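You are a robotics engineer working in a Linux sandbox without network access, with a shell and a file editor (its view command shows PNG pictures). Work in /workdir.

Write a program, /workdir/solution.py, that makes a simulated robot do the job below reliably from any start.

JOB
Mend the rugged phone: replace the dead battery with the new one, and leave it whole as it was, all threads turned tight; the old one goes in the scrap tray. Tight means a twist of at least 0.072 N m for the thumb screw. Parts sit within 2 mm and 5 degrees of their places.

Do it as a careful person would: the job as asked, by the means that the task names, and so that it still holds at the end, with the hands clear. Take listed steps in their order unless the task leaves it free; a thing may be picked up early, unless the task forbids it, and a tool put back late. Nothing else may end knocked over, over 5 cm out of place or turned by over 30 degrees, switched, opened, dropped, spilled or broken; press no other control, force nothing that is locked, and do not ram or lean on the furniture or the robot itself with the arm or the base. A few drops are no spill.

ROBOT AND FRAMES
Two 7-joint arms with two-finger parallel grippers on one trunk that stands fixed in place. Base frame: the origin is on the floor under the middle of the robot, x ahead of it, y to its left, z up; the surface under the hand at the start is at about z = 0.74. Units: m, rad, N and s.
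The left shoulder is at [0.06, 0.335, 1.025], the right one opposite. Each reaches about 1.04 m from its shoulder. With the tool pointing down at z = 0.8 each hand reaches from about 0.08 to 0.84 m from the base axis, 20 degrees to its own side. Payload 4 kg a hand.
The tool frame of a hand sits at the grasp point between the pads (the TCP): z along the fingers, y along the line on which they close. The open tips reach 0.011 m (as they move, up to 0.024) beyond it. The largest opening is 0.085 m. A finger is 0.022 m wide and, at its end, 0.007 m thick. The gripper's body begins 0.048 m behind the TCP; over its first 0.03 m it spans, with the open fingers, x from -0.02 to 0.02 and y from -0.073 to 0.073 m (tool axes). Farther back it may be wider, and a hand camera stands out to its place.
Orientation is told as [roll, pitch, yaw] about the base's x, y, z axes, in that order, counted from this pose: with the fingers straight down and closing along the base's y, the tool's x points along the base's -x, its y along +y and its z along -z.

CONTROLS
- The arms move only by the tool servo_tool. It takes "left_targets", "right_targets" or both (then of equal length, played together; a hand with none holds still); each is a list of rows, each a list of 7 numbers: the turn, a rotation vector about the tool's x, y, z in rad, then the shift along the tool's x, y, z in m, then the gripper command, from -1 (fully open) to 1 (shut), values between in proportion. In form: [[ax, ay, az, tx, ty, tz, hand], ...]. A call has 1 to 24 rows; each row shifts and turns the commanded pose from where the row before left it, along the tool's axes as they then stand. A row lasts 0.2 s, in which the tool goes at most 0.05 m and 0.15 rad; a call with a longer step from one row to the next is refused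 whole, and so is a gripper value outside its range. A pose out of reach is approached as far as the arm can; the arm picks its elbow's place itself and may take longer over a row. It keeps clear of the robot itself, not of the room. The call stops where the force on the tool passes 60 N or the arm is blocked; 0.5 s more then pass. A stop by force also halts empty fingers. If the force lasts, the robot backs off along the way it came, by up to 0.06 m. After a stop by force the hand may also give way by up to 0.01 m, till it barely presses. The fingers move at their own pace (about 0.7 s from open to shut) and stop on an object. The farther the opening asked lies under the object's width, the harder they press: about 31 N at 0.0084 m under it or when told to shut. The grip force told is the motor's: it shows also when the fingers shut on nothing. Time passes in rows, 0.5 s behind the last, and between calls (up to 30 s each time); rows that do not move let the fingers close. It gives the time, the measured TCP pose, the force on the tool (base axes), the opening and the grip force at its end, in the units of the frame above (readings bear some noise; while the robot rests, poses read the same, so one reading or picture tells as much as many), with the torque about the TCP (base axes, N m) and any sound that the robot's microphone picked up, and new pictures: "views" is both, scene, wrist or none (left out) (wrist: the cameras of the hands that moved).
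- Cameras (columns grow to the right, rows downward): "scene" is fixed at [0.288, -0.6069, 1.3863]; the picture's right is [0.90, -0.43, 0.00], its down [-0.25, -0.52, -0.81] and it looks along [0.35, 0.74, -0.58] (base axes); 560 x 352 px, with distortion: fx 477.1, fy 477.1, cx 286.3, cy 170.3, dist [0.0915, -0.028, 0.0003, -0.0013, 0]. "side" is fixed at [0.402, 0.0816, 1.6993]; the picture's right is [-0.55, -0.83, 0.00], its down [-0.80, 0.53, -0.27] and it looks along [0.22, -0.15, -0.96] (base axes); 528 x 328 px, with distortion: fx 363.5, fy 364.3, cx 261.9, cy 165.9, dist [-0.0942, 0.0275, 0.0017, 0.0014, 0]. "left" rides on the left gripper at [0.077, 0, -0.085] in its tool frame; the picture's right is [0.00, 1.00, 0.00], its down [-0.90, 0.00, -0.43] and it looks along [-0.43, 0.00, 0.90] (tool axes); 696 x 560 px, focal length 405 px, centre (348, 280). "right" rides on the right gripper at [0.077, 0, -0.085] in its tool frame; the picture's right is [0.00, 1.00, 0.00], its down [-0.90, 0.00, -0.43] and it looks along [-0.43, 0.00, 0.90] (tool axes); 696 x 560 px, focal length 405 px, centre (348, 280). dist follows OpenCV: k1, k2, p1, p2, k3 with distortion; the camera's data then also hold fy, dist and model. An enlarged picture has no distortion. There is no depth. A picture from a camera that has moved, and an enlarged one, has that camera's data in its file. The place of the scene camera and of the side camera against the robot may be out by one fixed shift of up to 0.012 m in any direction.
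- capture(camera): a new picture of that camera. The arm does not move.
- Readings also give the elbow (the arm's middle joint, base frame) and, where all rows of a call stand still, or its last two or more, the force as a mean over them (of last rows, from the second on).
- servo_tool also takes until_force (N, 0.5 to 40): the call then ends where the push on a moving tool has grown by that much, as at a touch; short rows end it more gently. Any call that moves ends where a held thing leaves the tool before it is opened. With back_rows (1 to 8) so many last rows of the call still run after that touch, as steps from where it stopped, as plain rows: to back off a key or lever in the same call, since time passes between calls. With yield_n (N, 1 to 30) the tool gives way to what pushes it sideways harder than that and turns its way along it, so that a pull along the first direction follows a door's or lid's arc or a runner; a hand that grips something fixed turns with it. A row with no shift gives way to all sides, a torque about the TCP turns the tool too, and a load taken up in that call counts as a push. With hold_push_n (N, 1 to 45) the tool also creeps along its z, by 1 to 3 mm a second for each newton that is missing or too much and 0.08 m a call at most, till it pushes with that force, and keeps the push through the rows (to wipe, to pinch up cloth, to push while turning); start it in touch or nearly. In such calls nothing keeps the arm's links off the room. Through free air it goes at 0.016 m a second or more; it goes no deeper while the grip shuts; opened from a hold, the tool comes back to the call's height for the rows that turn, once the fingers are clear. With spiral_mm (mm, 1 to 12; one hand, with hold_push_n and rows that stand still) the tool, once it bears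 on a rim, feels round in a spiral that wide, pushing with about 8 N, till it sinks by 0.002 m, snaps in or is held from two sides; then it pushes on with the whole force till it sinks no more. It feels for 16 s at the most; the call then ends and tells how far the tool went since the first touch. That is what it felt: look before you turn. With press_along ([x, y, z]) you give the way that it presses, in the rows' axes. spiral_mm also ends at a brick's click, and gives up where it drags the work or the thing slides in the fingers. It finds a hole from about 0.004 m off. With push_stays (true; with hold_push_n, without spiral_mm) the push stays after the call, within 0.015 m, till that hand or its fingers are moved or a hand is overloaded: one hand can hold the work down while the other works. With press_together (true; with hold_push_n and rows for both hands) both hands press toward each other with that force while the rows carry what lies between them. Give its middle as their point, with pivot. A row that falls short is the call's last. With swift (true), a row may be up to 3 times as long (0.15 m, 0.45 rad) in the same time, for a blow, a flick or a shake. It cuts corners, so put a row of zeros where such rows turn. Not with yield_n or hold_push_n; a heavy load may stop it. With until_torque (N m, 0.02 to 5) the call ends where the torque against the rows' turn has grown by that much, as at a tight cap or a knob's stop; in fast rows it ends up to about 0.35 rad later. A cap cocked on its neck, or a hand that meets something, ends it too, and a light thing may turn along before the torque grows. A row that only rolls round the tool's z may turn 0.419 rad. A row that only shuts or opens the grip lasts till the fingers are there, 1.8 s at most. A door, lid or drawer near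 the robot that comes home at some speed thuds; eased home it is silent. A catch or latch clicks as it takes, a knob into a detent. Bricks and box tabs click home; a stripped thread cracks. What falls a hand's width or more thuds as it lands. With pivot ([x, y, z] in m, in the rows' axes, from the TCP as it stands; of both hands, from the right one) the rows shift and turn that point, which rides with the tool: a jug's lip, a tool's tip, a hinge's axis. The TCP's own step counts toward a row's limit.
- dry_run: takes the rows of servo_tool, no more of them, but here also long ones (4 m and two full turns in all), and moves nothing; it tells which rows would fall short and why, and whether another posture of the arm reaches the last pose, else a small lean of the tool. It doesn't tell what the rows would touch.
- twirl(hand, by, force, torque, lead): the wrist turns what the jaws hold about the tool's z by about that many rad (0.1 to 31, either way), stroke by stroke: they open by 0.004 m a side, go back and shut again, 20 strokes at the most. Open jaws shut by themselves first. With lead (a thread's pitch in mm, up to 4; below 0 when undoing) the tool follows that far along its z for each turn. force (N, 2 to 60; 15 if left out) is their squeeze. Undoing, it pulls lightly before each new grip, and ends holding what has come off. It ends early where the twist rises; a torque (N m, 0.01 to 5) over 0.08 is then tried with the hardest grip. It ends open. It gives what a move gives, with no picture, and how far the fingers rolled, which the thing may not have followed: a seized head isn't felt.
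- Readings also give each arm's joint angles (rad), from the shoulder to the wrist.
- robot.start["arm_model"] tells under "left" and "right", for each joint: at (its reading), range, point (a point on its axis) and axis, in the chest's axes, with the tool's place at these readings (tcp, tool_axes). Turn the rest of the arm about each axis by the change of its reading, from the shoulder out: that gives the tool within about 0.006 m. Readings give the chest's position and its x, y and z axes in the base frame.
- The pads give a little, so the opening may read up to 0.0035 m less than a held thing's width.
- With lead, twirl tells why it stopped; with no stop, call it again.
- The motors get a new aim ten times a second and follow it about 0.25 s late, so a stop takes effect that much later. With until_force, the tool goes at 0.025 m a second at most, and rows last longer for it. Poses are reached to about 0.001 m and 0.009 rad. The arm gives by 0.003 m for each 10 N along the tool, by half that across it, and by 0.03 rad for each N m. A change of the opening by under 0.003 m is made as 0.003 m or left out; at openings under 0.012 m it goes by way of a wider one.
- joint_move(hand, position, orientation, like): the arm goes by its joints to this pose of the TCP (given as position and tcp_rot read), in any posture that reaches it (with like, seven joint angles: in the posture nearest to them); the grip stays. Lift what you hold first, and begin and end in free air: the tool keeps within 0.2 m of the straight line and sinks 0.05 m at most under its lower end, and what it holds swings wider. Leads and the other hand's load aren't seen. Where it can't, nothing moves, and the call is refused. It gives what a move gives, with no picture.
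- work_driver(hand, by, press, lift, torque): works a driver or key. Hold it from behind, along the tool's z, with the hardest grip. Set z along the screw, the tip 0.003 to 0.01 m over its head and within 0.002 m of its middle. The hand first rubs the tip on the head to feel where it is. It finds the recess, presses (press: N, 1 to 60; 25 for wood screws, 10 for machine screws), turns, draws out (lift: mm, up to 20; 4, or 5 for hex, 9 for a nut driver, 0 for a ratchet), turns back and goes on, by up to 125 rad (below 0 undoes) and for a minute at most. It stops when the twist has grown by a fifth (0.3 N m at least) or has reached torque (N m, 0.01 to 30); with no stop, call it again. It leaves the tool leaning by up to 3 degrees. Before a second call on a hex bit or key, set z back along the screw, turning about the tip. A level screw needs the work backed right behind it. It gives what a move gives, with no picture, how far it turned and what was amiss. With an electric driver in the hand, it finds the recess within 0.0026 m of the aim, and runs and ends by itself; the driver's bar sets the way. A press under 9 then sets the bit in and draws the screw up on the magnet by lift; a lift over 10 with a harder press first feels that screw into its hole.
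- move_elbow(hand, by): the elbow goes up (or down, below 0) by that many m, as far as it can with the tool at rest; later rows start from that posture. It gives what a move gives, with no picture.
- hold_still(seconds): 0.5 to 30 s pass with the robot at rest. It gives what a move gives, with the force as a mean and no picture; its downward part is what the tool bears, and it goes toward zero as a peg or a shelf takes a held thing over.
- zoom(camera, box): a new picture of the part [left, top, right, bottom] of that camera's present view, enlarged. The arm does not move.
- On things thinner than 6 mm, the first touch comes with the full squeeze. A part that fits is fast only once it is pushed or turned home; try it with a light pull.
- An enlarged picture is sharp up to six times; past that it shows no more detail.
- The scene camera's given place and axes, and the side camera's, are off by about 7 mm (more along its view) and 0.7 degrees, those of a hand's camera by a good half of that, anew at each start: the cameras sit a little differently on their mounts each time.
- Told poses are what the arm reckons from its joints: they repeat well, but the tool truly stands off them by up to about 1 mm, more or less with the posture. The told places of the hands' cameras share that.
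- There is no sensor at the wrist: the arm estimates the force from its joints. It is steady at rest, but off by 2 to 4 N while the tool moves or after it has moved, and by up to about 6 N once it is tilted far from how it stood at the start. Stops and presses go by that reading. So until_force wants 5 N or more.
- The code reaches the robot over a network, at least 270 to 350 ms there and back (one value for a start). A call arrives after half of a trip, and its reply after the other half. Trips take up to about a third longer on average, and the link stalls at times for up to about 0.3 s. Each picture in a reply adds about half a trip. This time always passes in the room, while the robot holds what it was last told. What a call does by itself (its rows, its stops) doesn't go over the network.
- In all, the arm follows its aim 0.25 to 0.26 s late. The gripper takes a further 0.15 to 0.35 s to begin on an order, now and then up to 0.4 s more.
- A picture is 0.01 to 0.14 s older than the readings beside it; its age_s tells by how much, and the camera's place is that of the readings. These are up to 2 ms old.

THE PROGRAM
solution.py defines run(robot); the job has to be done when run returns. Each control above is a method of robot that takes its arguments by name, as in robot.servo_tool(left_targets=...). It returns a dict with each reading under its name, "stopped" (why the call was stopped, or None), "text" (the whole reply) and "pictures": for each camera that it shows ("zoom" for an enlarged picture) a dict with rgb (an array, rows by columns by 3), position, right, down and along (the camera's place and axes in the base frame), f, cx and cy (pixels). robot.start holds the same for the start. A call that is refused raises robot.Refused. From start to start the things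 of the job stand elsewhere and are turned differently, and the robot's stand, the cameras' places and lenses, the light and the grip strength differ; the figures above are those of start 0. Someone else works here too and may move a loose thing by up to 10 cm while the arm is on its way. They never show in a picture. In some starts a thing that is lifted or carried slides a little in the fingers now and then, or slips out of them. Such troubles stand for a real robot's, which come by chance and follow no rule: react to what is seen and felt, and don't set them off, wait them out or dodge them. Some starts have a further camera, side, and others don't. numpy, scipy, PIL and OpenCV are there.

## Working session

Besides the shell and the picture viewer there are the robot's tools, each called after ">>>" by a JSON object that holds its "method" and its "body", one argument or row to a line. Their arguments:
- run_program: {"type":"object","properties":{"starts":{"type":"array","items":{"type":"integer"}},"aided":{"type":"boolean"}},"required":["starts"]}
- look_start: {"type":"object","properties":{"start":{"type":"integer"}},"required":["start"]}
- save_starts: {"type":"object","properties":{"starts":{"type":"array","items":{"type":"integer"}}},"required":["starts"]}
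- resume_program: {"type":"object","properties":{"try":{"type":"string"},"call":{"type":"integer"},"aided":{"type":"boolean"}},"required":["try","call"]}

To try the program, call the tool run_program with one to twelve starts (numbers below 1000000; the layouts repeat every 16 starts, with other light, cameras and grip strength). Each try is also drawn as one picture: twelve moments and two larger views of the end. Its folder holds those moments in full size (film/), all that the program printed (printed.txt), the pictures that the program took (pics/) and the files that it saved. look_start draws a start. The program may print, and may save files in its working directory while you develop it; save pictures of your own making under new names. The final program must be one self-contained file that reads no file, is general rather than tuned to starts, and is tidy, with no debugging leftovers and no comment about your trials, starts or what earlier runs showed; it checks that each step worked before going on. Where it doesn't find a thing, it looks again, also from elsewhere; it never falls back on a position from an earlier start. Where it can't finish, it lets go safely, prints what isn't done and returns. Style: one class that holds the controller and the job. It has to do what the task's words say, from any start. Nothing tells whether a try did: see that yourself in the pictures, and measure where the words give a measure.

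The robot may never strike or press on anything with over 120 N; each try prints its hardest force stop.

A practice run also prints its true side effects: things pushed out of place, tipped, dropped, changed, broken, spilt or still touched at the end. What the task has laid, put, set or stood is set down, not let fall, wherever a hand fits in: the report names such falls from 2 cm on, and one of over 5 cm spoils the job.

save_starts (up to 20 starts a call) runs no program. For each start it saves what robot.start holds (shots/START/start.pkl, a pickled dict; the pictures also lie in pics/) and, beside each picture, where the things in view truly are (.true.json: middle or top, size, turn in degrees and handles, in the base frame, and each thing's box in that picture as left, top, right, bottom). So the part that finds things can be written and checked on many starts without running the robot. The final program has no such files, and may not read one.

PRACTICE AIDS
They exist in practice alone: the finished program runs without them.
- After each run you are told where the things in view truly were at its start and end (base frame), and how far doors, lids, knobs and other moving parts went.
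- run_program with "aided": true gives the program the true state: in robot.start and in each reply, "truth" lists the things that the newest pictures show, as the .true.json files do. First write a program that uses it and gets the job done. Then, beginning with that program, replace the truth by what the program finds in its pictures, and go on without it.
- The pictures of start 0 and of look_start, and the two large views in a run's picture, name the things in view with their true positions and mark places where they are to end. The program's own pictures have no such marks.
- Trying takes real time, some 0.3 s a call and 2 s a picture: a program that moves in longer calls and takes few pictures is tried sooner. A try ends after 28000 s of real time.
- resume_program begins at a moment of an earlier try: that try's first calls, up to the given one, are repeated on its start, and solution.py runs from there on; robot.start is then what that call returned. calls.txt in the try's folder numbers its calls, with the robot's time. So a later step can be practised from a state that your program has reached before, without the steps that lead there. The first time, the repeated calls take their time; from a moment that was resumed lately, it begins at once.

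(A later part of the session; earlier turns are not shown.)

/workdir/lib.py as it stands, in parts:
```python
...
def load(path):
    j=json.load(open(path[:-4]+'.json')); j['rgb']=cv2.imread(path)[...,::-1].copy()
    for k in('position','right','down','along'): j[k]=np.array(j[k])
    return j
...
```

>>> {"method": "run_program", "body": {
  "starts": [0,1,2,4,7,8],
  "aided": true
}}

```text
start 0: the program ran to its end; ended at 45 s after 36 calls; force stops 0; side effects: none; picture: runs/016_start0/film.png
truly, at the start (base frame, m): new battery middle [0.683, -0.166, 0.747], turned -86.0 degrees; back cover middle [0.669, -0.02, 0.769], turned -90.0 degrees; thumb screw middle [0.61, -0.02, 0.775], turned -90.0 degrees; thumb screw middle [0.728, -0.02, 0.775], turned -90.0 degrees; fix scrap top [0.516, -0.033, 0.744], turned -90.0 degrees; scrap tray middle [0.516, -0.033, 0.755], turned -90.0 degrees; rugged phone middle [0.678, -0.02, 0.762], turned -90.0 degrees
truly, at the end (base frame, m): new battery middle [0.683, -0.166, 0.747], turned -86.0 degrees; back cover middle [0.669, -0.02, 0.769], turned -90.0 degrees; thumb screw middle [0.61, -0.02, 0.775], turned -90.0 degrees; thumb screw middle [0.728, -0.02, 0.775], turned -90.0 degrees; fix scrap top [0.516, -0.033, 0.744], turned -90.0 degrees; rugged phone middle [0.678, -0.02, 0.762], turned -90.0 degrees; scrap tray middle [0.516, -0.033, 0.755], turned -90.0 degrees; leaflet middle [0.902, -0.044, 0.873], turned -86.0 degrees
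3, -0.49, 0.04] w=0.0852 gf=0.1  
[11] yawto t=11.4 p=[0.6494, -0.0251, 0.8399] r=[-0.002, 0.003, -1.573] F=[-2.5, -1.5, -1.3] T=[0.23, -0.36, 0.09] w=0.0852 gf=0.0  
[12] servo_tool t=12.6 p=[0.6491, -0.0248, 0.8399] r=[-0.002, 0.002, -1.567] F=[-2.8, -0.4, -1.3] T=[0.05, -0.51, -0.01] w=0.0852 gf=0.0  
[14] yawto t=15.4 p=[0.6487, -0.0247, 0.8399] r=[-0.002, 0.0, -3.141] F=[-0.4, 0.5, -0.2] T=[-0.05, -0.2, -0.05] w=0.0852 gf=0.1  
[15] servo_tool t=16.4 p=[0.6488, -0.0249, 0.8401] r=[-0.002, 0.0, -3.136] F=[-0.4, 0.5, -0.3] T=[-0.06, -0.22, -0.05] w=0.0852 gf=0.1  
[17] yawto t=19.3 p=[0.6489, -0.0243, 0.8399] r=[-0.002, -0.004, 1.573] F=[-1.5, -1.4, 0.5] T=[0.3, -0.21, 0.0] w=0.0852 gf=0.0  
[18] servo_tool t=20.4 p=[0.6491, -0.0246, 0.8402] r=[-0.002, -0.004, 1.574] F=[-1.3, -1.5, 0.4] T=[0.31, -0.2, 0.0] w=0.0852 gf=0.0  
[20] yawto t=24.2 p=[0.6097, -0.0257, 0.8406] r=[0.002, -0.001, -1.571] F=[-2.5, -2.2, -1.8] T=[0.41, -0.48, -0.09] w=0.0852 gf=0.1  
[21] servo_tool t=25.2 p=[0.609, -0.0248, 0.8403] r=[0.002, -0.001, -1.569] F=[-1.3, -1.2, -0.7] T=[0.08, -0.35, -0.01] w=0.0852 gf=0.1  
[23] move t=27.5 p=[0.649, -0.0252, 0.8099] r=[-0.002, 0.0, -1.567] F=[-1.7, -0.2, -0.1] T=[0.03, -0.42, 0.09] w=0.0 gf=25.7  
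[24] servo_tool t=28.5 p=[0.649, -0.0252, 0.8097] r=[-0.002, 0.0, -1.567] F=[-1.8, -0.2, -0.2] T=[0.03, -0.43, 0.09] w=0.0 gf=25.0  
[26] move t=32.2 p=[0.6492, -0.0249, 0.7986] r=[-0.002, 0.0, -1.567] F=[-1.0, -0.2, 0.5] T=[-0.05, -0.16, 0.11] w=0.0 gf=25.1 stopped in row 12 (right hand): the force on the tool changed by as much as 
[27] move t=33.6 p=[0.6488, -0.0249, 0.8604] r=[-0.002, 0.002, -1.569] F=[-3.0, -0.6, 0.8] T=[0.05, -0.52, -0.17] w=0.0852 gf=1.0  
[28] yawto t=36.2 p=[0.638, -0.2104, 0.8798] r=[0.005, -0.003, -0.002] F=[-1.1, -0.5, 0.1] T=[0.11, -0.26, 0.06] w=0.0852 gf=0.0  
[29] servo_tool t=37.2 p=[0.6382, -0.2102, 0.8801] r=[0.003, -0.004, -0.007] F=[-0.7, -0.3, -0.4] T=[0.12, -0.2, 0.1] w=0.0852 gf=0.2  
[31] yawto t=39.0 p=[0.6986, -0.1794, 0.8297] r=[0.004, 0.0, -0.007] F=[-1.4, 0.5, -1.4] T=[0.01, -0.37, -0.06] w=0.0852 gf=0.0  
[32] servo_tool t=40.0 p=[0.6983, -0.1802, 0.8296] r=[0.004, -0.004, -0.007] F=[-1.6, 0.4, -1.4] T=[0.04, -0.19, 0.01] w=0.0852 gf=0.1  
[34] yawto t=42.9 p=[0.6686, -0.1801, 0.8301] r=[0.0, 0.002, -1.581] F=[-1.4, 0.2, -1.2] T=[-0.11, -0.33, 0.16] w=0.0852 gf=0.2  
[35] servo_tool t=44.0 p=[0.6686, -0.18, 0.8298] r=[0.0, 0.0, -1.574] F=[-1.6, 0.3, -0.5] T=[-0.01, -0.37, 0.1] w=0.0852 gf=0.1

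start 1: the program ran to its end; ended at 48 s after 36 calls; force stops 0; side effects: none; picture: runs/016_start1/film.png
truly, at the start (base frame, m): new battery middle [0.627, -0.194, 0.747], turned -125.0 degrees; back cover middle [0.619, -0.02, 0.769], turned -90.0 degrees; thumb screw middle [0.56, -0.02, 0.775], turned -90.0 degrees; thumb screw middle [0.678, -0.02, 0.775], turned -90.0 degrees; fix scrap top [0.618, 0.17, 0.744], turned -90.0 degrees; scrap tray middle [0.618, 0.17, 0.755], turned -90.0 degrees; rugged phone middle [0.628, -0.02, 0.762], turned -90.0 degrees; leaflet middle [0.846, -0.051, 0.873], turned -84.0 degrees
truly, at the end (base frame, m): new battery middle [0.627, -0.194, 0.747], turned -125.0 degrees; back cover middle [0.619, -0.02, 0.769], turned -90.0 degrees; thumb screw middle [0.56, -0.02, 0.775], turned -90.0 degrees; thumb screw middle [0.678, -0.02, 0.775], turned -90.0 degrees; fix scrap top [0.618, 0.17, 0.744], turned -90.0 degrees; rugged phone middle [0.628, -0.02, 0.762], turned -90.0 degrees; leaflet middle [0.846, -0.051, 0.873], turned -84.0 degrees; scrap tray middle [0.618, 0.17, 0.755], turned -90.0 degrees
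 r=[0.0, 0.0, 0.0] F=[-0.6, -0.4, 0.3] T=[-0.06, -0.09, 0.02] w=0.0851 gf=0.0  
[11] yawto t=13.5 p=[0.5992, -0.0243, 0.84] r=[0.003, 0.0, -1.574] F=[-0.9, -1.4, -0.1] T=[0.19, -0.03, 0.2] w=0.0851 gf=0.0  
[12] servo_tool t=14.6 p=[0.5989, -0.0251, 0.8401] r=[0.003, 0.0, -1.573] F=[0.2, -1.1, -0.7] T=[0.12, 0.11, 0.17] w=0.0851 gf=0.1  
[14] yawto t=17.4 p=[0.5991, -0.025, 0.8406] r=[-0.002, 0.0, 3.14] F=[-1.5, -0.4, 0.3] T=[-0.04, -0.32, 0.09] w=0.0851 gf=0.0  
[15] servo_tool t=18.5 p=[0.599, -0.0249, 0.8404] r=[-0.001, 0.0, -3.138] F=[-1.6, -0.7, 0.2] T=[0.02, -0.36, 0.11] w=0.0851 gf=0.0  
[17] yawto t=21.5 p=[0.5993, -0.0243, 0.8408] r=[-0.003, 0.002, 1.572] F=[-1.0, -0.2, 0.3] T=[-0.06, -0.01, -0.01] w=0.0851 gf=0.1  
[18] servo_tool t=22.7 p=[0.5988, -0.0249, 0.8403] r=[-0.004, 0.002, 1.576] F=[-0.4, -1.8, 1.2] T=[0.15, 0.05, 0.02] w=0.0851 gf=0.2  
[20] yawto t=26.4 p=[0.5592, -0.0246, 0.8407] r=[0.005, 0.0, -1.562] F=[-0.5, -1.4, 1.6] T=[0.26, 0.02, 0.1] w=0.0851 gf=0.0  
[21] servo_tool t=27.5 p=[0.5595, -0.0247, 0.8403] r=[0.002, 0.0, -1.568] F=[-0.3, -1.1, 0.6] T=[0.16, 0.05, 0.15] w=0.0851 gf=0.1  
[23] move t=29.9 p=[0.5993, -0.025, 0.8103] r=[0.0, 0.005, -1.567] F=[0.2, 0.9, 0.4] T=[-0.13, 0.04, 0.09] w=0.0 gf=25.2  
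[24] servo_tool t=31.0 p=[0.5992, -0.025, 0.8103] r=[0.0, 0.005, -1.567] F=[0.2, 0.8, 0.4] T=[-0.12, 0.04, 0.08] w=0.0 gf=25.2  
[26] move t=34.8 p=[0.5991, -0.0252, 0.799] r=[0.0, 0.005, -1.567] F=[-0.5, -0.1, 1.0] T=[0.01, -0.03, 0.19] w=0.0 gf=24.9 stopped in row 12 (right hand): the force on the tool changed by as much as 
[27] move t=36.6 p=[0.5991, -0.0245, 0.86] r=[0.0, 0.004, -1.567] F=[0.8, -1.7, -0.2] T=[0.09, 0.14, 0.18] w=0.0851 gf=0.1  
[28] yawto t=39.1 p=[0.5878, -0.2095, 0.8816] r=[-0.002, 0.0, 0.004] F=[-0.8, 0.0, 1.4] T=[-0.1, -0.11, 0.05] w=0.0851 gf=0.1  
[29] servo_tool t=40.2 p=[0.588, -0.2096, 0.8812] r=[-0.003, 0.001, -0.003] F=[-0.1, 0.2, -0.2] T=[-0.1, -0.05, 0.01] w=0.0851 gf=0.0  
[31] yawto t=42.1 p=[0.6479, -0.1796, 0.8303] r=[-0.005, 0.005, -0.004] F=[0.4, -0.2, 1.8] T=[-0.06, -0.23, 0.1] w=0.0851 gf=0.1  
[32] servo_tool t=43.2 p=[0.648, -0.1797, 0.8303] r=[-0.003, 0.0, -0.003] F=[0.1, -1.4, 1.4] T=[0.11, -0.2, 0.11] w=0.0851 gf=0.1  
[34] yawto t=45.9 p=[0.6189, -0.1798, 0.8308] r=[0.0, -0.005, -1.581] F=[-1.1, 0.9, -0.2] T=[-0.16, -0.17, 0.1] w=0.0851 gf=0.1  
[35] servo_tool t=47.0 p=[0.6187, -0.1798, 0.8304] r=[-0.002, -0.007, -1.574] F=[0.2, 0.5, -0.6] T=[-0.1, 0.04, 0.09] w=0.0851 gf=0.1

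start 2: the program ran to its end; ended at 47 s after 36 calls; force stops 0; side effects: none; picture: runs/016_start2/film.png
truly, at the start (base frame, m): new battery middle [0.735, -0.181, 0.747], turned -58.0 degrees; back cover middle [0.669, 0.03, 0.769], turned -90.0 degrees; thumb screw middle [0.61, 0.03, 0.775], turned -90.0 degrees; thumb screw middle [0.728, 0.03, 0.775], turned -90.0 degrees; fix scrap top [0.668, 0.22, 0.744], turned -90.0 degrees; scrap tray middle [0.668, 0.22, 0.755], turned -90.0 degrees; rugged phone middle [0.678, 0.03, 0.762], turned -90.0 degrees
truly, at the end (base frame, m): new battery middle [0.735, -0.181, 0.747], turned -58.0 degrees; back cover middle [0.669, 0.03, 0.769], turned -90.0 degrees; thumb screw middle [0.61, 0.03, 0.775], turned -90.0 degrees; thumb screw middle [0.728, 0.03, 0.775], turned -90.0 degrees; fix scrap top [0.668, 0.22, 0.744], turned -90.0 degrees; rugged phone middle [0.678, 0.03, 0.762], turned -90.0 degrees; leaflet middle [0.909, 0.034, 0.873], turned -86.0 degrees; scrap tray middle [0.668, 0.22, 0.755], turned -90.0 degrees
[0.0, 0.0, 0.0] F=[-0.9, 1.0, 1.0] T=[-0.13, -0.13, 0.02] w=0.0853 gf=0.1  
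[11] yawto t=13.0 p=[0.6492, 0.0253, 0.8401] r=[0.0, 0.003, -1.571] F=[0.6, 0.1, 0.7] T=[-0.02, 0.13, 0.01] w=0.0853 gf=0.1  
[12] servo_tool t=14.2 p=[0.6493, 0.0251, 0.8401] r=[0.0, 0.003, -1.569] F=[0.5, 0.0, 0.7] T=[-0.01, 0.13, 0.01] w=0.0853 gf=0.0  
[14] yawto t=17.0 p=[0.6491, 0.0254, 0.84] r=[-0.002, 0.0, 3.141] F=[-0.8, 0.2, 0.9] T=[-0.03, -0.03, 0.04] w=0.0853 gf=0.2  
[15] servo_tool t=18.1 p=[0.6492, 0.0252, 0.8399] r=[-0.002, 0.0, -3.138] F=[-0.7, 0.1, 0.8] T=[0.01, -0.04, 0.04] w=0.0853 gf=0.0  
[17] yawto t=21.0 p=[0.6497, 0.0258, 0.8403] r=[-0.002, -0.003, 1.574] F=[0.3, -0.4, 1.2] T=[0.09, 0.11, 0.02] w=0.0853 gf=0.0  
[18] servo_tool t=22.0 p=[0.6495, 0.0248, 0.8403] r=[-0.002, -0.003, 1.574] F=[0.1, 0.3, 0.9] T=[-0.08, 0.06, 0.1] w=0.0853 gf=0.1  
[20] yawto t=26.0 p=[0.6092, 0.025, 0.8401] r=[0.005, -0.002, -1.567] F=[-0.1, 1.4, 0.2] T=[-0.16, -0.06, 0.1] w=0.0853 gf=0.2  
[21] servo_tool t=27.0 p=[0.6091, 0.0253, 0.8401] r=[0.003, -0.002, -1.571] F=[0.0, 1.3, 0.3] T=[-0.15, -0.05, 0.09] w=0.0853 gf=0.0  
[23] move t=29.4 p=[0.6486, 0.0249, 0.8097] r=[-0.004, -0.003, -1.569] F=[-0.1, 0.6, 0.1] T=[-0.13, -0.06, 0.02] w=0.0 gf=6.5  
[24] servo_tool t=30.4 p=[0.6487, 0.0249, 0.8099] r=[-0.004, -0.003, -1.569] F=[0.0, 0.6, 0.1] T=[-0.13, -0.04, 0.02] w=0.0 gf=27.4  
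[26] move t=34.0 p=[0.6493, 0.025, 0.7986] r=[-0.004, -0.003, -1.569] F=[-0.2, 0.7, 1.5] T=[-0.16, -0.03, 0.0] w=0.0 gf=27.3 stopped in row 11 (right hand): the force on the tool changed by as much as 
[27] move t=35.3 p=[0.6477, 0.0249, 0.8596] r=[0.002, 0.0, -1.569] F=[-0.5, 1.2, -0.6] T=[-0.16, -0.09, 0.02] w=0.0844 gf=0.0  
[28] yawto t=37.7 p=[0.6381, -0.1601, 0.8789] r=[0.007, -0.005, 0.0] F=[-0.1, 0.8, 1.2] T=[-0.13, -0.07, 0.04] w=0.0853 gf=0.0  
[29] servo_tool t=38.8 p=[0.6383, -0.1601, 0.879] r=[0.003, -0.003, -0.005] F=[0.0, 0.9, 1.5] T=[-0.2, 0.03, 0.0] w=0.0853 gf=0.1  
[31] yawto t=41.2 p=[0.699, -0.1304, 0.8306] r=[0.003, -0.003, -0.004] F=[-0.2, 0.1, -0.4] T=[-0.13, 0.0, -0.05] w=0.0853 gf=0.1  
[32] servo_tool t=43.0 p=[0.699, -0.1301, 0.8295] r=[0.003, -0.003, -0.004] F=[-0.4, 0.5, -0.7] T=[-0.11, -0.1, 0.03] w=0.0853 gf=0.0  
[34] yawto t=45.6 p=[0.6683, -0.1303, 0.83] r=[0.005, 0.003, -1.572] F=[-0.3, 1.2, 0.7] T=[-0.25, 0.02, 0.04] w=0.0853 gf=0.0  
[35] servo_tool t=46.6 p=[0.6681, -0.13, 0.8301] r=[0.005, 0.005, -1.571] F=[-0.3, 1.5, 0.7] T=[-0.21, -0.05, 0.06] w=0.0853 gf=0.1

start 4: the program ran to its end; ended at 47 s after 36 calls; force stops 0; side effects: none; picture: runs/016_start4/film.png
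truly, at the start (base frame, m): new battery middle [0.747, -0.286, 0.747], turned -65.0 degrees; back cover middle [0.719, -0.07, 0.769], turned -90.0 degrees; thumb screw middle [0.66, -0.07, 0.775], turned -90.0 degrees; thumb screw middle [0.778, -0.07, 0.775], turned -90.0 degrees; fix scrap top [0.718, 0.12, 0.744], turned -90.0 degrees; rugged phone middle [0.728, -0.07, 0.762], turned -90.0 degrees; scrap tray middle [0.718, 0.12, 0.755], turned -90.0 degrees
truly, at the end (base frame, m): new battery middle [0.747, -0.286, 0.747], turned -65.0 degrees; back cover middle [0.719, -0.07, 0.769], turned -90.0 degrees; thumb screw middle [0.66, -0.07, 0.775], turned -90.0 degrees; thumb screw middle [0.778, -0.07, 0.775], turned -90.0 degrees; fix scrap top [0.718, 0.12, 0.744], turned -90.0 degrees; rugged phone middle [0.728, -0.07, 0.762], turned -90.0 degrees; leaflet middle [0.943, -0.01, 0.873], turned -89.0 degrees; scrap tray middle [0.718, 0.12, 0.755], turned -90.0 degrees
.8398] r=[0.002, 0.0, 0.0] F=[0.1, 0.2, 0.3] T=[-0.12, 0.03, 0.07] w=0.0852 gf=0.0  
[11] yawto t=12.2 p=[0.6987, -0.075, 0.8405] r=[-0.002, -0.002, -1.572] F=[0.7, 0.6, 0.7] T=[-0.25, 0.16, -0.06] w=0.0852 gf=0.0  
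[12] servo_tool t=13.2 p=[0.6986, -0.075, 0.84] r=[-0.003, -0.002, -1.567] F=[0.9, 0.8, 0.1] T=[-0.29, 0.19, -0.07] w=0.0852 gf=0.0  
[14] yawto t=16.3 p=[0.6987, -0.075, 0.8401] r=[0.0, 0.0, -3.14] F=[0.4, 0.4, 0.6] T=[-0.21, -0.03, 0.05] w=0.0852 gf=0.1  
[15] servo_tool t=17.3 p=[0.6988, -0.0752, 0.8405] r=[0.0, 0.0, -3.14] F=[0.6, 0.3, 0.4] T=[-0.19, -0.02, 0.03] w=0.0852 gf=0.1  
[17] yawto t=20.3 p=[0.6989, -0.0754, 0.8407] r=[-0.003, 0.0, 1.574] F=[-0.6, -0.2, 0.2] T=[-0.04, -0.08, -0.07] w=0.0852 gf=0.0  
[18] servo_tool t=21.4 p=[0.6992, -0.0752, 0.8397] r=[-0.002, 0.0, 1.574] F=[0.4, 0.7, 0.3] T=[-0.11, 0.2, 0.02] w=0.0852 gf=0.0  
[20] yawto t=25.4 p=[0.6593, -0.0752, 0.8393] r=[0.005, 0.0, -1.564] F=[0.3, -0.2, -0.3] T=[-0.04, -0.01, 0.01] w=0.0852 gf=0.2  
[21] servo_tool t=26.4 p=[0.6593, -0.0751, 0.8393] r=[0.005, -0.002, -1.569] F=[0.7, -0.3, -0.2] T=[-0.05, 0.05, 0.0] w=0.0852 gf=0.0  
[23] move t=28.8 p=[0.6988, -0.0756, 0.809] r=[0.0, 0.0, -1.569] F=[-0.2, 0.1, -0.7] T=[-0.01, -0.15, 0.11] w=0.0 gf=34.0  
[24] servo_tool t=29.8 p=[0.6989, -0.0757, 0.8102] r=[0.0, 0.0, -1.569] F=[-0.3, 0.8, -0.3] T=[-0.08, -0.18, 0.07] w=0.0 gf=34.1  
[26] move t=33.5 p=[0.6992, -0.0753, 0.7995] r=[0.0, 0.0, -1.569] F=[0.9, -0.1, -0.8] T=[0.03, 0.05, 0.14] w=0.0 gf=33.8 stopped in row 11 (right hand): the force on the tool changed by as much as 
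[27] move t=35.3 p=[0.6988, -0.0747, 0.8598] r=[0.0, -0.003, -1.569] F=[0.0, 0.4, -0.2] T=[-0.13, 0.0, -0.18] w=0.0852 gf=0.1  
[28] yawto t=37.9 p=[0.6886, -0.2595, 0.88] r=[0.0, -0.002, 0.003] F=[1.1, 0.2, -0.6] T=[-0.16, 0.09, -0.07] w=0.0852 gf=0.0  
[29] servo_tool t=39.0 p=[0.6888, -0.26, 0.8798] r=[-0.002, -0.002, -0.004] F=[1.1, -0.1, 0.1] T=[-0.12, 0.11, 0.0] w=0.0852 gf=0.0  
[31] yawto t=40.8 p=[0.7482, -0.23, 0.83] r=[-0.002, 0.003, -0.003] F=[0.8, -0.8, 0.8] T=[0.01, 0.01, 0.07] w=0.0852 gf=0.0  
[32] servo_tool t=41.9 p=[0.7481, -0.23, 0.8298] r=[-0.002, -0.002, -0.004] F=[1.2, -0.4, -0.2] T=[0.07, 0.18, 0.13] w=0.0852 gf=0.1  
[34] yawto t=44.7 p=[0.7191, -0.2305, 0.8298] r=[0.0, -0.002, -1.576] F=[0.0, 0.0, -0.1] T=[0.08, 0.07, -0.08] w=0.0852 gf=0.0  
[35] servo_tool t=45.8 p=[0.7189, -0.23, 0.8298] r=[-0.001, -0.002, -1.569] F=[-0.3, 0.2, -1.1] T=[0.09, 0.01, -0.08] w=0.0852 gf=0.1

start 7: the program ran to its end; ended at 44 s after 36 calls; force stops 0; side effects: none; picture: runs/016_start7/film.png
truly, at the start (base frame, m): new battery middle [0.595, -0.185, 0.753], turned -121.0 degrees; back cover middle [0.619, -0.02, 0.769], turned -90.0 degrees; thumb screw middle [0.56, -0.02, 0.775], turned -90.0 degrees; thumb screw middle [0.678, -0.02, 0.775], turned -90.0 degrees; fix scrap top [0.618, 0.17, 0.744], turned -90.0 degrees; scrap tray middle [0.618, 0.17, 0.755], turned -90.0 degrees; rugged phone middle [0.628, -0.02, 0.762], turned -90.0 degrees
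truly, at the end (base frame, m): new battery middle [0.595, -0.185, 0.753], turned -121.0 degrees; back cover middle [0.619, -0.02, 0.769], turned -90.0 degrees; thumb screw middle [0.56, -0.02, 0.775], turned -90.0 degrees; thumb screw middle [0.678, -0.02, 0.775], turned -90.0 degrees; fix scrap top [0.618, 0.17, 0.744], turned -90.0 degrees; rugged phone middle [0.628, -0.02, 0.762], turned -90.0 degrees; leaflet middle [0.861, -0.062, 0.873], turned -93.0 degrees; scrap tray middle [0.618, 0.17, 0.755], turned -90.0 degrees
 0.0] F=[-1.1, -0.2, -0.4] T=[-0.26, -0.41, 0.14] w=0.0851 gf=0.1  
[11] yawto t=12.6 p=[0.5992, -0.0241, 0.8397] r=[0.002, 0.002, -1.574] F=[0.8, 0.6, -0.5] T=[-0.22, 0.03, 0.09] w=0.0851 gf=0.0  
[12] servo_tool t=13.6 p=[0.5987, -0.0252, 0.8399] r=[0.002, 0.002, -1.572] F=[0.9, 0.3, -0.2] T=[-0.16, -0.01, 0.08] w=0.0851 gf=0.1  
[14] yawto t=16.4 p=[0.5984, -0.025, 0.8391] r=[-0.003, 0.0, 3.138] F=[0.4, -1.2, -0.7] T=[0.17, 0.0, 0.06] w=0.0851 gf=0.1  
[15] servo_tool t=17.4 p=[0.5988, -0.0252, 0.8395] r=[-0.004, 0.0, -3.14] F=[0.4, -1.2, -0.6] T=[0.18, 0.01, 0.06] w=0.0851 gf=0.1  
[17] yawto t=20.4 p=[0.5989, -0.0255, 0.8388] r=[0.0, 0.003, 1.572] F=[0.6, -0.1, -0.7] T=[0.03, 0.01, 0.1] w=0.0851 gf=0.0  
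[18] servo_tool t=21.4 p=[0.5991, -0.0252, 0.8396] r=[-0.001, 0.003, 1.572] F=[0.4, 0.1, -0.5] T=[-0.17, -0.07, 0.06] w=0.0851 gf=0.2  
[20] yawto t=24.9 p=[0.5591, -0.0251, 0.8398] r=[-0.002, 0.0, -1.567] F=[1.3, 0.3, -0.8] T=[-0.04, 0.15, -0.03] w=0.0851 gf=0.0  
[21] servo_tool t=25.9 p=[0.5591, -0.0251, 0.8399] r=[0.002, 0.0, -1.569] F=[1.1, 0.4, -0.9] T=[-0.04, 0.15, -0.07] w=0.0851 gf=0.0  
[23] move t=28.2 p=[0.5987, -0.0254, 0.8097] r=[-0.004, 0.0, -1.567] F=[0.7, -1.1, -1.4] T=[0.21, 0.05, 0.16] w=0.0 gf=25.9  
[24] servo_tool t=29.2 p=[0.5988, -0.0255, 0.8094] r=[-0.004, 0.0, -1.567] F=[0.9, -0.9, -1.6] T=[0.18, 0.07, 0.16] w=0.0 gf=25.7  
[26] move t=32.5 p=[0.5996, -0.0251, 0.7991] r=[-0.004, 0.0, -1.567] F=[0.2, 0.0, 0.9] T=[-0.22, 0.01, 0.32] w=0.0 gf=26.2 stopped in row 10 (right hand): the force on the tool changed by as much as 
[27] move t=33.7 p=[0.5984, -0.025, 0.8606] r=[0.002, 0.003, -1.567] F=[0.9, -0.1, -0.6] T=[0.1, -0.03, 0.09] w=0.0688 gf=0.0  
[28] yawto t=36.1 p=[0.5877, -0.2095, 0.88] r=[0.002, -0.009, 0.004] F=[0.6, 1.0, 0.2] T=[0.03, -0.04, 0.03] w=0.0851 gf=0.1  
[29] servo_tool t=37.2 p=[0.5881, -0.2096, 0.8799] r=[-0.002, -0.007, -0.004] F=[1.0, -0.3, 0.0] T=[-0.05, 0.05, 0.05] w=0.0851 gf=0.2  
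[31] yawto t=39.0 p=[0.6476, -0.1802, 0.8304] r=[-0.002, -0.003, -0.002] F=[0.8, 1.0, -1.1] T=[-0.32, 0.08, 0.1] w=0.0851 gf=0.1  
[32] servo_tool t=40.0 p=[0.6473, -0.1805, 0.8308] r=[0.0, -0.008, -0.002] F=[0.6, 0.7, -1.2] T=[-0.17, 0.04, 0.16] w=0.0851 gf=0.1  
[34] yawto t=42.5 p=[0.6186, -0.1803, 0.8313] r=[0.002, 0.002, -1.578] F=[1.3, 0.8, -1.6] T=[-0.16, 0.04, -0.06] w=0.0851 gf=0.1  
[35] servo_tool t=43.5 p=[0.6178, -0.1803, 0.8308] r=[0.002, 0.002, -1.576] F=[0.9, 0.4, -1.3] T=[-0.17, 0.01, 0.01] w=0.0851 gf=0.1

start 8: the program ran to its end; ended at 46 s after 36 calls; force stops 0; side effects: none; picture: runs/016_start8/film.png
truly, at the start (base frame, m): new battery middle [0.589, -0.229, 0.753], turned -102.0 degrees; back cover middle [0.619, -0.07, 0.769], turned -90.0 degrees; thumb screw middle [0.56, -0.07, 0.775], turned -90.0 degrees; thumb screw middle [0.678, -0.07, 0.775], turned -90.0 degrees; fix scrap top [0.618, 0.12, 0.744], turned -90.0 degrees; rugged phone middle [0.628, -0.07, 0.762], turned -90.0 degrees; scrap tray middle [0.618, 0.12, 0.755], turned -90.0 degrees
truly, at the end (base frame, m): new battery middle [0.589, -0.229, 0.753], turned -102.0 degrees; back cover middle [0.619, -0.07, 0.769], turned -90.0 degrees; thumb screw middle [0.56, -0.07, 0.775], turned -90.0 degrees; thumb screw middle [0.678, -0.07, 0.775], turned -90.0 degrees; fix scrap top [0.618, 0.12, 0.744], turned -90.0 degrees; rugged phone middle [0.628, -0.07, 0.762], turned -90.0 degrees; leaflet middle [0.869, -0.015, 0.873], turned -88.0 degrees; scrap tray middle [0.618, 0.12, 0.755], turned -90.0 degrees
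.0, 0.0] F=[0.0, -2.0, -0.2] T=[0.18, 0.08, 0.12] w=0.0853 gf=0.2  
[11] yawto t=13.1 p=[0.5992, -0.0748, 0.8399] r=[0.003, 0.004, -1.578] F=[-1.0, 0.5, -1.0] T=[-0.1, -0.22, 0.02] w=0.0853 gf=0.1  
[12] servo_tool t=14.2 p=[0.5998, -0.075, 0.8401] r=[0.005, 0.004, -1.571] F=[-1.0, 0.3, -0.5] T=[-0.05, -0.13, 0.0] w=0.0853 gf=0.0  
[14] yawto t=16.9 p=[0.5991, -0.0748, 0.84] r=[0.002, 0.003, 3.14] F=[0.4, -2.2, -0.1] T=[0.3, 0.02, 0.03] w=0.0853 gf=0.1  
[15] servo_tool t=18.0 p=[0.599, -0.075, 0.8403] r=[0.0, 0.003, -3.14] F=[0.4, -2.2, -0.1] T=[0.28, 0.04, 0.03] w=0.0853 gf=0.0  
[17] yawto t=20.9 p=[0.5992, -0.0757, 0.8404] r=[-0.003, 0.0, 1.569] F=[-0.8, -1.1, 0.3] T=[0.14, -0.15, 0.09] w=0.0853 gf=0.0  
[18] servo_tool t=21.9 p=[0.5993, -0.0757, 0.8405] r=[-0.002, 0.0, 1.574] F=[-0.8, -1.1, 0.3] T=[0.15, -0.15, 0.09] w=0.0853 gf=0.0  
[20] yawto t=25.5 p=[0.5594, -0.0753, 0.8406] r=[0.003, -0.002, -1.564] F=[-0.5, -0.1, 0.4] T=[-0.12, -0.14, 0.14] w=0.0853 gf=0.0  
[21] servo_tool t=26.6 p=[0.5592, -0.0753, 0.8402] r=[0.002, -0.002, -1.569] F=[-0.8, -0.3, 0.8] T=[-0.13, -0.11, 0.16] w=0.0853 gf=0.0  
[23] move t=28.9 p=[0.5992, -0.0752, 0.8096] r=[0.004, 0.002, -1.569] F=[-0.9, -1.2, 0.7] T=[0.0, -0.22, 0.16] w=0.0 gf=32.2  
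[24] servo_tool t=29.9 p=[0.5992, -0.075, 0.8098] r=[0.004, 0.002, -1.569] F=[-0.9, -1.2, 0.7] T=[0.01, -0.21, 0.15] w=0.0 gf=31.9  
[26] move t=33.3 p=[0.599, -0.0752, 0.7986] r=[0.004, 0.002, -1.569] F=[-0.8, -1.7, 1.5] T=[0.07, -0.31, 0.05] w=0.0 gf=32.0 stopped in row 10 (right hand): the force on the tool changed by as much as 
[27] move t=34.7 p=[0.599, -0.0737, 0.8601] r=[0.0, 0.0, -1.567] F=[0.0, 0.2, 1.1] T=[-0.12, 0.11, -0.06] w=0.0853 gf=1.3  
[28] yawto t=37.4 p=[0.5892, -0.2606, 0.88] r=[0.0, 0.005, -0.003] F=[-0.6, -1.7, 0.2] T=[0.2, -0.08, 0.01] w=0.0853 gf=0.0  
[29] servo_tool t=38.5 p=[0.5894, -0.2603, 0.8803] r=[-0.002, 0.005, -0.005] F=[-0.6, -1.5, 0.2] T=[0.18, -0.07, 0.02] w=0.0853 gf=0.2  
[31] yawto t=40.3 p=[0.6496, -0.2296, 0.8293] r=[-0.004, 0.01, -0.005] F=[-0.3, -1.3, 0.7] T=[0.0, -0.07, 0.09] w=0.0853 gf=0.0  
[32] servo_tool t=41.4 p=[0.6493, -0.2297, 0.8297] r=[-0.002, 0.005, -0.005] F=[-0.1, -1.2, 0.5] T=[-0.06, -0.04, 0.02] w=0.0853 gf=0.1  
[34] yawto t=44.0 p=[0.6198, -0.2296, 0.831] r=[-0.005, 0.0, -1.576] F=[0.8, -1.7, 0.3] T=[0.13, 0.02, 0.05] w=0.0853 gf=0.0  
[35] servo_tool t=45.1 p=[0.6195, -0.2298, 0.8307] r=[-0.005, 0.0, -1.573] F=[0.8, -2.0, 0.4] T=[0.18, 0.08, 0.07] w=0.0853 gf=0.1
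```

```bash
cd /workdir; ls runs; ls runs/016*/pics/*right.png; grep -h "stopped\|reach" runs/0{16,17,18,19,20,21}*/printed.txt | cut -c1-250
```

```text
002_start0
003_start0
004_start0
005_start0
006_start0
007_start0
008_start0
009_start0
010_start0
011_start0
012_start0
013_start0
014_start0
015_start0
016_start0
016_start1
016_start2
016_start4
016_start7
016_start8
runs/016_start0/pics/000_right.png
runs/016_start0/pics/001_right.png
runs/016_start0/pics/004_right.png
runs/016_start0/pics/008_right.png
runs/016_start0/pics/011_right.png
runs/016_start0/pics/015_right.png
runs/016_start0/pics/019_right.png
runs/016_start0/pics/022_right.png
runs/016_start0/pics/026_right.png
runs/016_start0/pics/029_right.png
runs/016_start0/pics/035_right.png
runs/016_start0/pics/039_right.png
runs/016_start0/pics/043_right.png
runs/016_start1/pics/000_right.png
runs/016_start1/pics/001_right.png
runs/016_start1/pics/004_right.png
runs/016_start1/pics/008_right.png
runs/016_start1/pics/011_right.png
runs/016_start1/pics/015_right.png
runs/016_start1/pics/018_right.png
runs/016_start1/pics/022_right.png
runs/016_start1/pics/026_right.png
runs/016_start1/pics/029_right.png
runs/016_start1/pics/036_right.png
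runs/016_start1/pics/039_right.png
runs/016_start1/pics/043_right.png
runs/016_start2/pics/000_right.png
runs/016_start2/pics/001_right.png
runs/016_start2/pics/004_right.png
runs/016_start2/pics/008_right.png
runs/016_start2/pics/011_right.png
runs/016_start2/pics/015_right.png
runs/016_start2/pics/019_right.png
runs/016_start2/pics/022_right.png
runs/016_start2/pics/026_right.png
runs/016_start2/pics/029_right.png
runs/016_start2/pics/035_right.png
runs/016_start2/pics/039_right.png
runs/016_start2/pics/043_right.png
runs/016_start4/pics/000_right.png
runs/016_start4/pics/001_right.png
runs/016_start4/pics/004_right.png
runs/016_start4/pics/008_right.png
runs/016_start4/pics/011_right.png
runs/016_start4/pics/015_right.png
runs/016_start4/pics/019_right.png
runs/016_start4/pics/022_right.png
runs/016_start4/pics/026_right.png
runs/016_start4/pics/029_right.png
runs/016_start4/pics/036_right.png
runs/016_start4/pics/039_right.png
runs/016_start4/pics/043_right.png
runs/016_start7/pics/000_right.png
runs/016_start7/pics/001_right.png
runs/016_start7/pics/004_right.png
runs/016_start7/pics/008_right.png
runs/016_start7/pics/011_right.png
runs/016_start7/pics/015_right.png
runs/016_start7/pics/018_right.png
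runs/016_start7/pics/022_right.png
runs/016_start7/pics/026_right.png
runs/016_start7/pics/029_right.png
runs/016_start7/pics/035_right.png
runs/016_start7/pics/039_right.png
runs/016_start7/pics/043_right.png
runs/016_start8/pics/000_right.png
runs/016_start8/pics/001_right.png
runs/016_start8/pics/004_right.png
runs/016_start8/pics/008_right.png
runs/016_start8/pics/011_right.png
runs/016_start8/pics/015_right.png
runs/016_start8/pics/018_right.png
runs/016_start8/pics/022_right.png
runs/016_start8/pics/026_right.png
runs/016_start8/pics/029_right.png
runs/016_start8/pics/036_right.png
runs/016_start8/pics/039_right.png
runs/016_start8/pics/043_right.png
[26] move t=32.2 p=[0.6492, -0.0249, 0.7986] r=[-0.002, 0.0, -1.567] F=[-1.0, -0.2, 0.5] T=[-0.05, -0.16, 0.11] w=0.0 gf=25.1 stopped in row 12 (right hand): the force on the tool changed by as much as 
[26] move t=34.8 p=[0.5991, -0.0252, 0.799] r=[0.0, 0.005, -1.567] F=[-0.5, -0.1, 1.0] T=[0.01, -0.03, 0.19] w=0.0 gf=24.9 stopped in row 12 (right hand): the force on the tool changed by as much as 
[26] move t=34.0 p=[0.6493, 0.025, 0.7986] r=[-0.004, -0.003, -1.569] F=[-0.2, 0.7, 1.5] T=[-0.16, -0.03, 0.0] w=0.0 gf=27.3 stopped in row 11 (right hand): the force on the tool changed by as much as 
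[26] move t=33.5 p=[0.6992, -0.0753, 0.7995] r=[0.0, 0.0, -1.569] F=[0.9, -0.1, -0.8] T=[0.03, 0.05, 0.14] w=0.0 gf=33.8 stopped in row 11 (right hand): the force on the tool changed by as much as 
[26] move t=32.5 p=[0.5996, -0.0251, 0.7991] r=[-0.004, 0.0, -1.567] F=[0.2, 0.0, 0.9] T=[-0.22, 0.01, 0.32] w=0.0 gf=26.2 stopped in row 10 (right hand): the force on the tool changed by as much as 
[26] move t=33.3 p=[0.599, -0.0752, 0.7986] r=[0.004, 0.002, -1.569] F=[-0.8, -1.7, 1.5] T=[0.07, -0.31, 0.05] w=0.0 gf=32.0 stopped in row 10 (right hand): the force on the tool changed by as much as grep: runs/017*/printed.txt: No such file or directory
grep: runs/018*/printed.txt: No such file or directory
grep: runs/019*/printed.txt: No such file or directory
grep: runs/020*/printed.txt: No such file or directory
grep: runs/021*/printed.txt: No such file or directory
```

```bash
cd /workdir; cat > vis.py <<'E'
import numpy as np, cv2, json, glob
from scipy.spatial.transform import Rotation as Rot
from scipy.optimize import least_squares
from scipy.ndimage import map_coordinates
np.set_printoptions(precision=4,suppress=True,linewidth=160)
class View:
    def __init__(s,pic,fix=np.zeros(6)):
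        s.rgb=np.asarray(pic['rgb']); s.f=pic['f']; s.c=np.array([pic['cx'],pic['cy']])
        s.p0=np.array(pic['position'],float)
        u,_,vt=np.linalg.svd(np.array([pic['right'],pic['down'],pic['along']]).T); s.R0=u@vt
        s.fix(fix)
    def fix(s,c):
        s.p=s.p0+s.R0@c[:3]; s.R=s.R0@Rot.from_rotvec(c[3:6]).as_matrix(); return s
    def proj(s,P):
        d=(np.asarray(P,float)-s.p)@s.R
        return s.c+s.f*d[...,:2]/d[...,2:]-0.5
    def ray(s,uv):
        uv=(np.asarray(uv,float)+0.5-s.c)/s.f
        return np.concatenate([uv,np.ones_like(uv[...,:1])],-1)@s.R.T
    def back(s,uv,z):
        d=s.ray(uv); return s.p+d*((z-s.p[2])/d[...,2:])
    def ortho(s,c,z,half,res,img=None,yaw=0):
        "rows: -x (far at top), cols: -y"
        a=np.arange(-half[0],half[0]+1e-9,res)[::-1]; b=np.arange(-half[1],half[1]+1e-9,res)[::-1]
        A,B=np.meshgrid(a,b,indexing='ij'); cs,sn=np.cos(yaw),np.sin(yaw)
        P=np.stack([c[0]+cs*A-sn*B,c[1]+sn*A+cs*B,np.full_like(A,z)],-1); uv=s.proj(P).astype(np.float32)
        return cv2.remap(s.rgb if img is None else img,uv[...,0],uv[...,1],cv2.INTER_CUBIC)
def loadv(path,fix=np.zeros(6)):
    j=json.load(open(path[:-4]+'.json')); j['rgb']=cv2.imread(path)[...,::-1].copy(); return View(j,fix)
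def views(run,pat='right'): return [loadv(f) for f in sorted(glob.glob(f'/workdir/runs/{run}/pics/*{pat}.png'))]
def save(ims,cols=None,name='v.png'):
    h=max(i.shape[0] for i in ims); w=max(i.shape[1] for i in ims); cols=cols or len(ims)
    ims=[cv2.copyMakeBorder(np.ascontiguousarray(i if i.ndim==3 else np.dstack([i]*3)).astype(np.uint8),0,h-i.shape[0],0,w-i.shape[1],0) for i in ims]
    while len(ims)%cols: ims.append(ims[0]*0)
    cv2.imwrite('/workdir/'+name,np.vstack([np.hstack(ims[i:i+cols]) for i in range(0,len(ims),cols)])[...,::-1])
E
python3 - <<'E'
from vis import *
ims=[]
for s in (0,1,2,4,7,8):
    V=views(f'016_start{s}'); ims+=[cv2.resize(V[i].rgb[::-1,::-1],(464,373),interpolation=cv2.INTER_AREA) for i in (2,5,6,10)]
save(ims,4)
E
```

```text
(no output)
```

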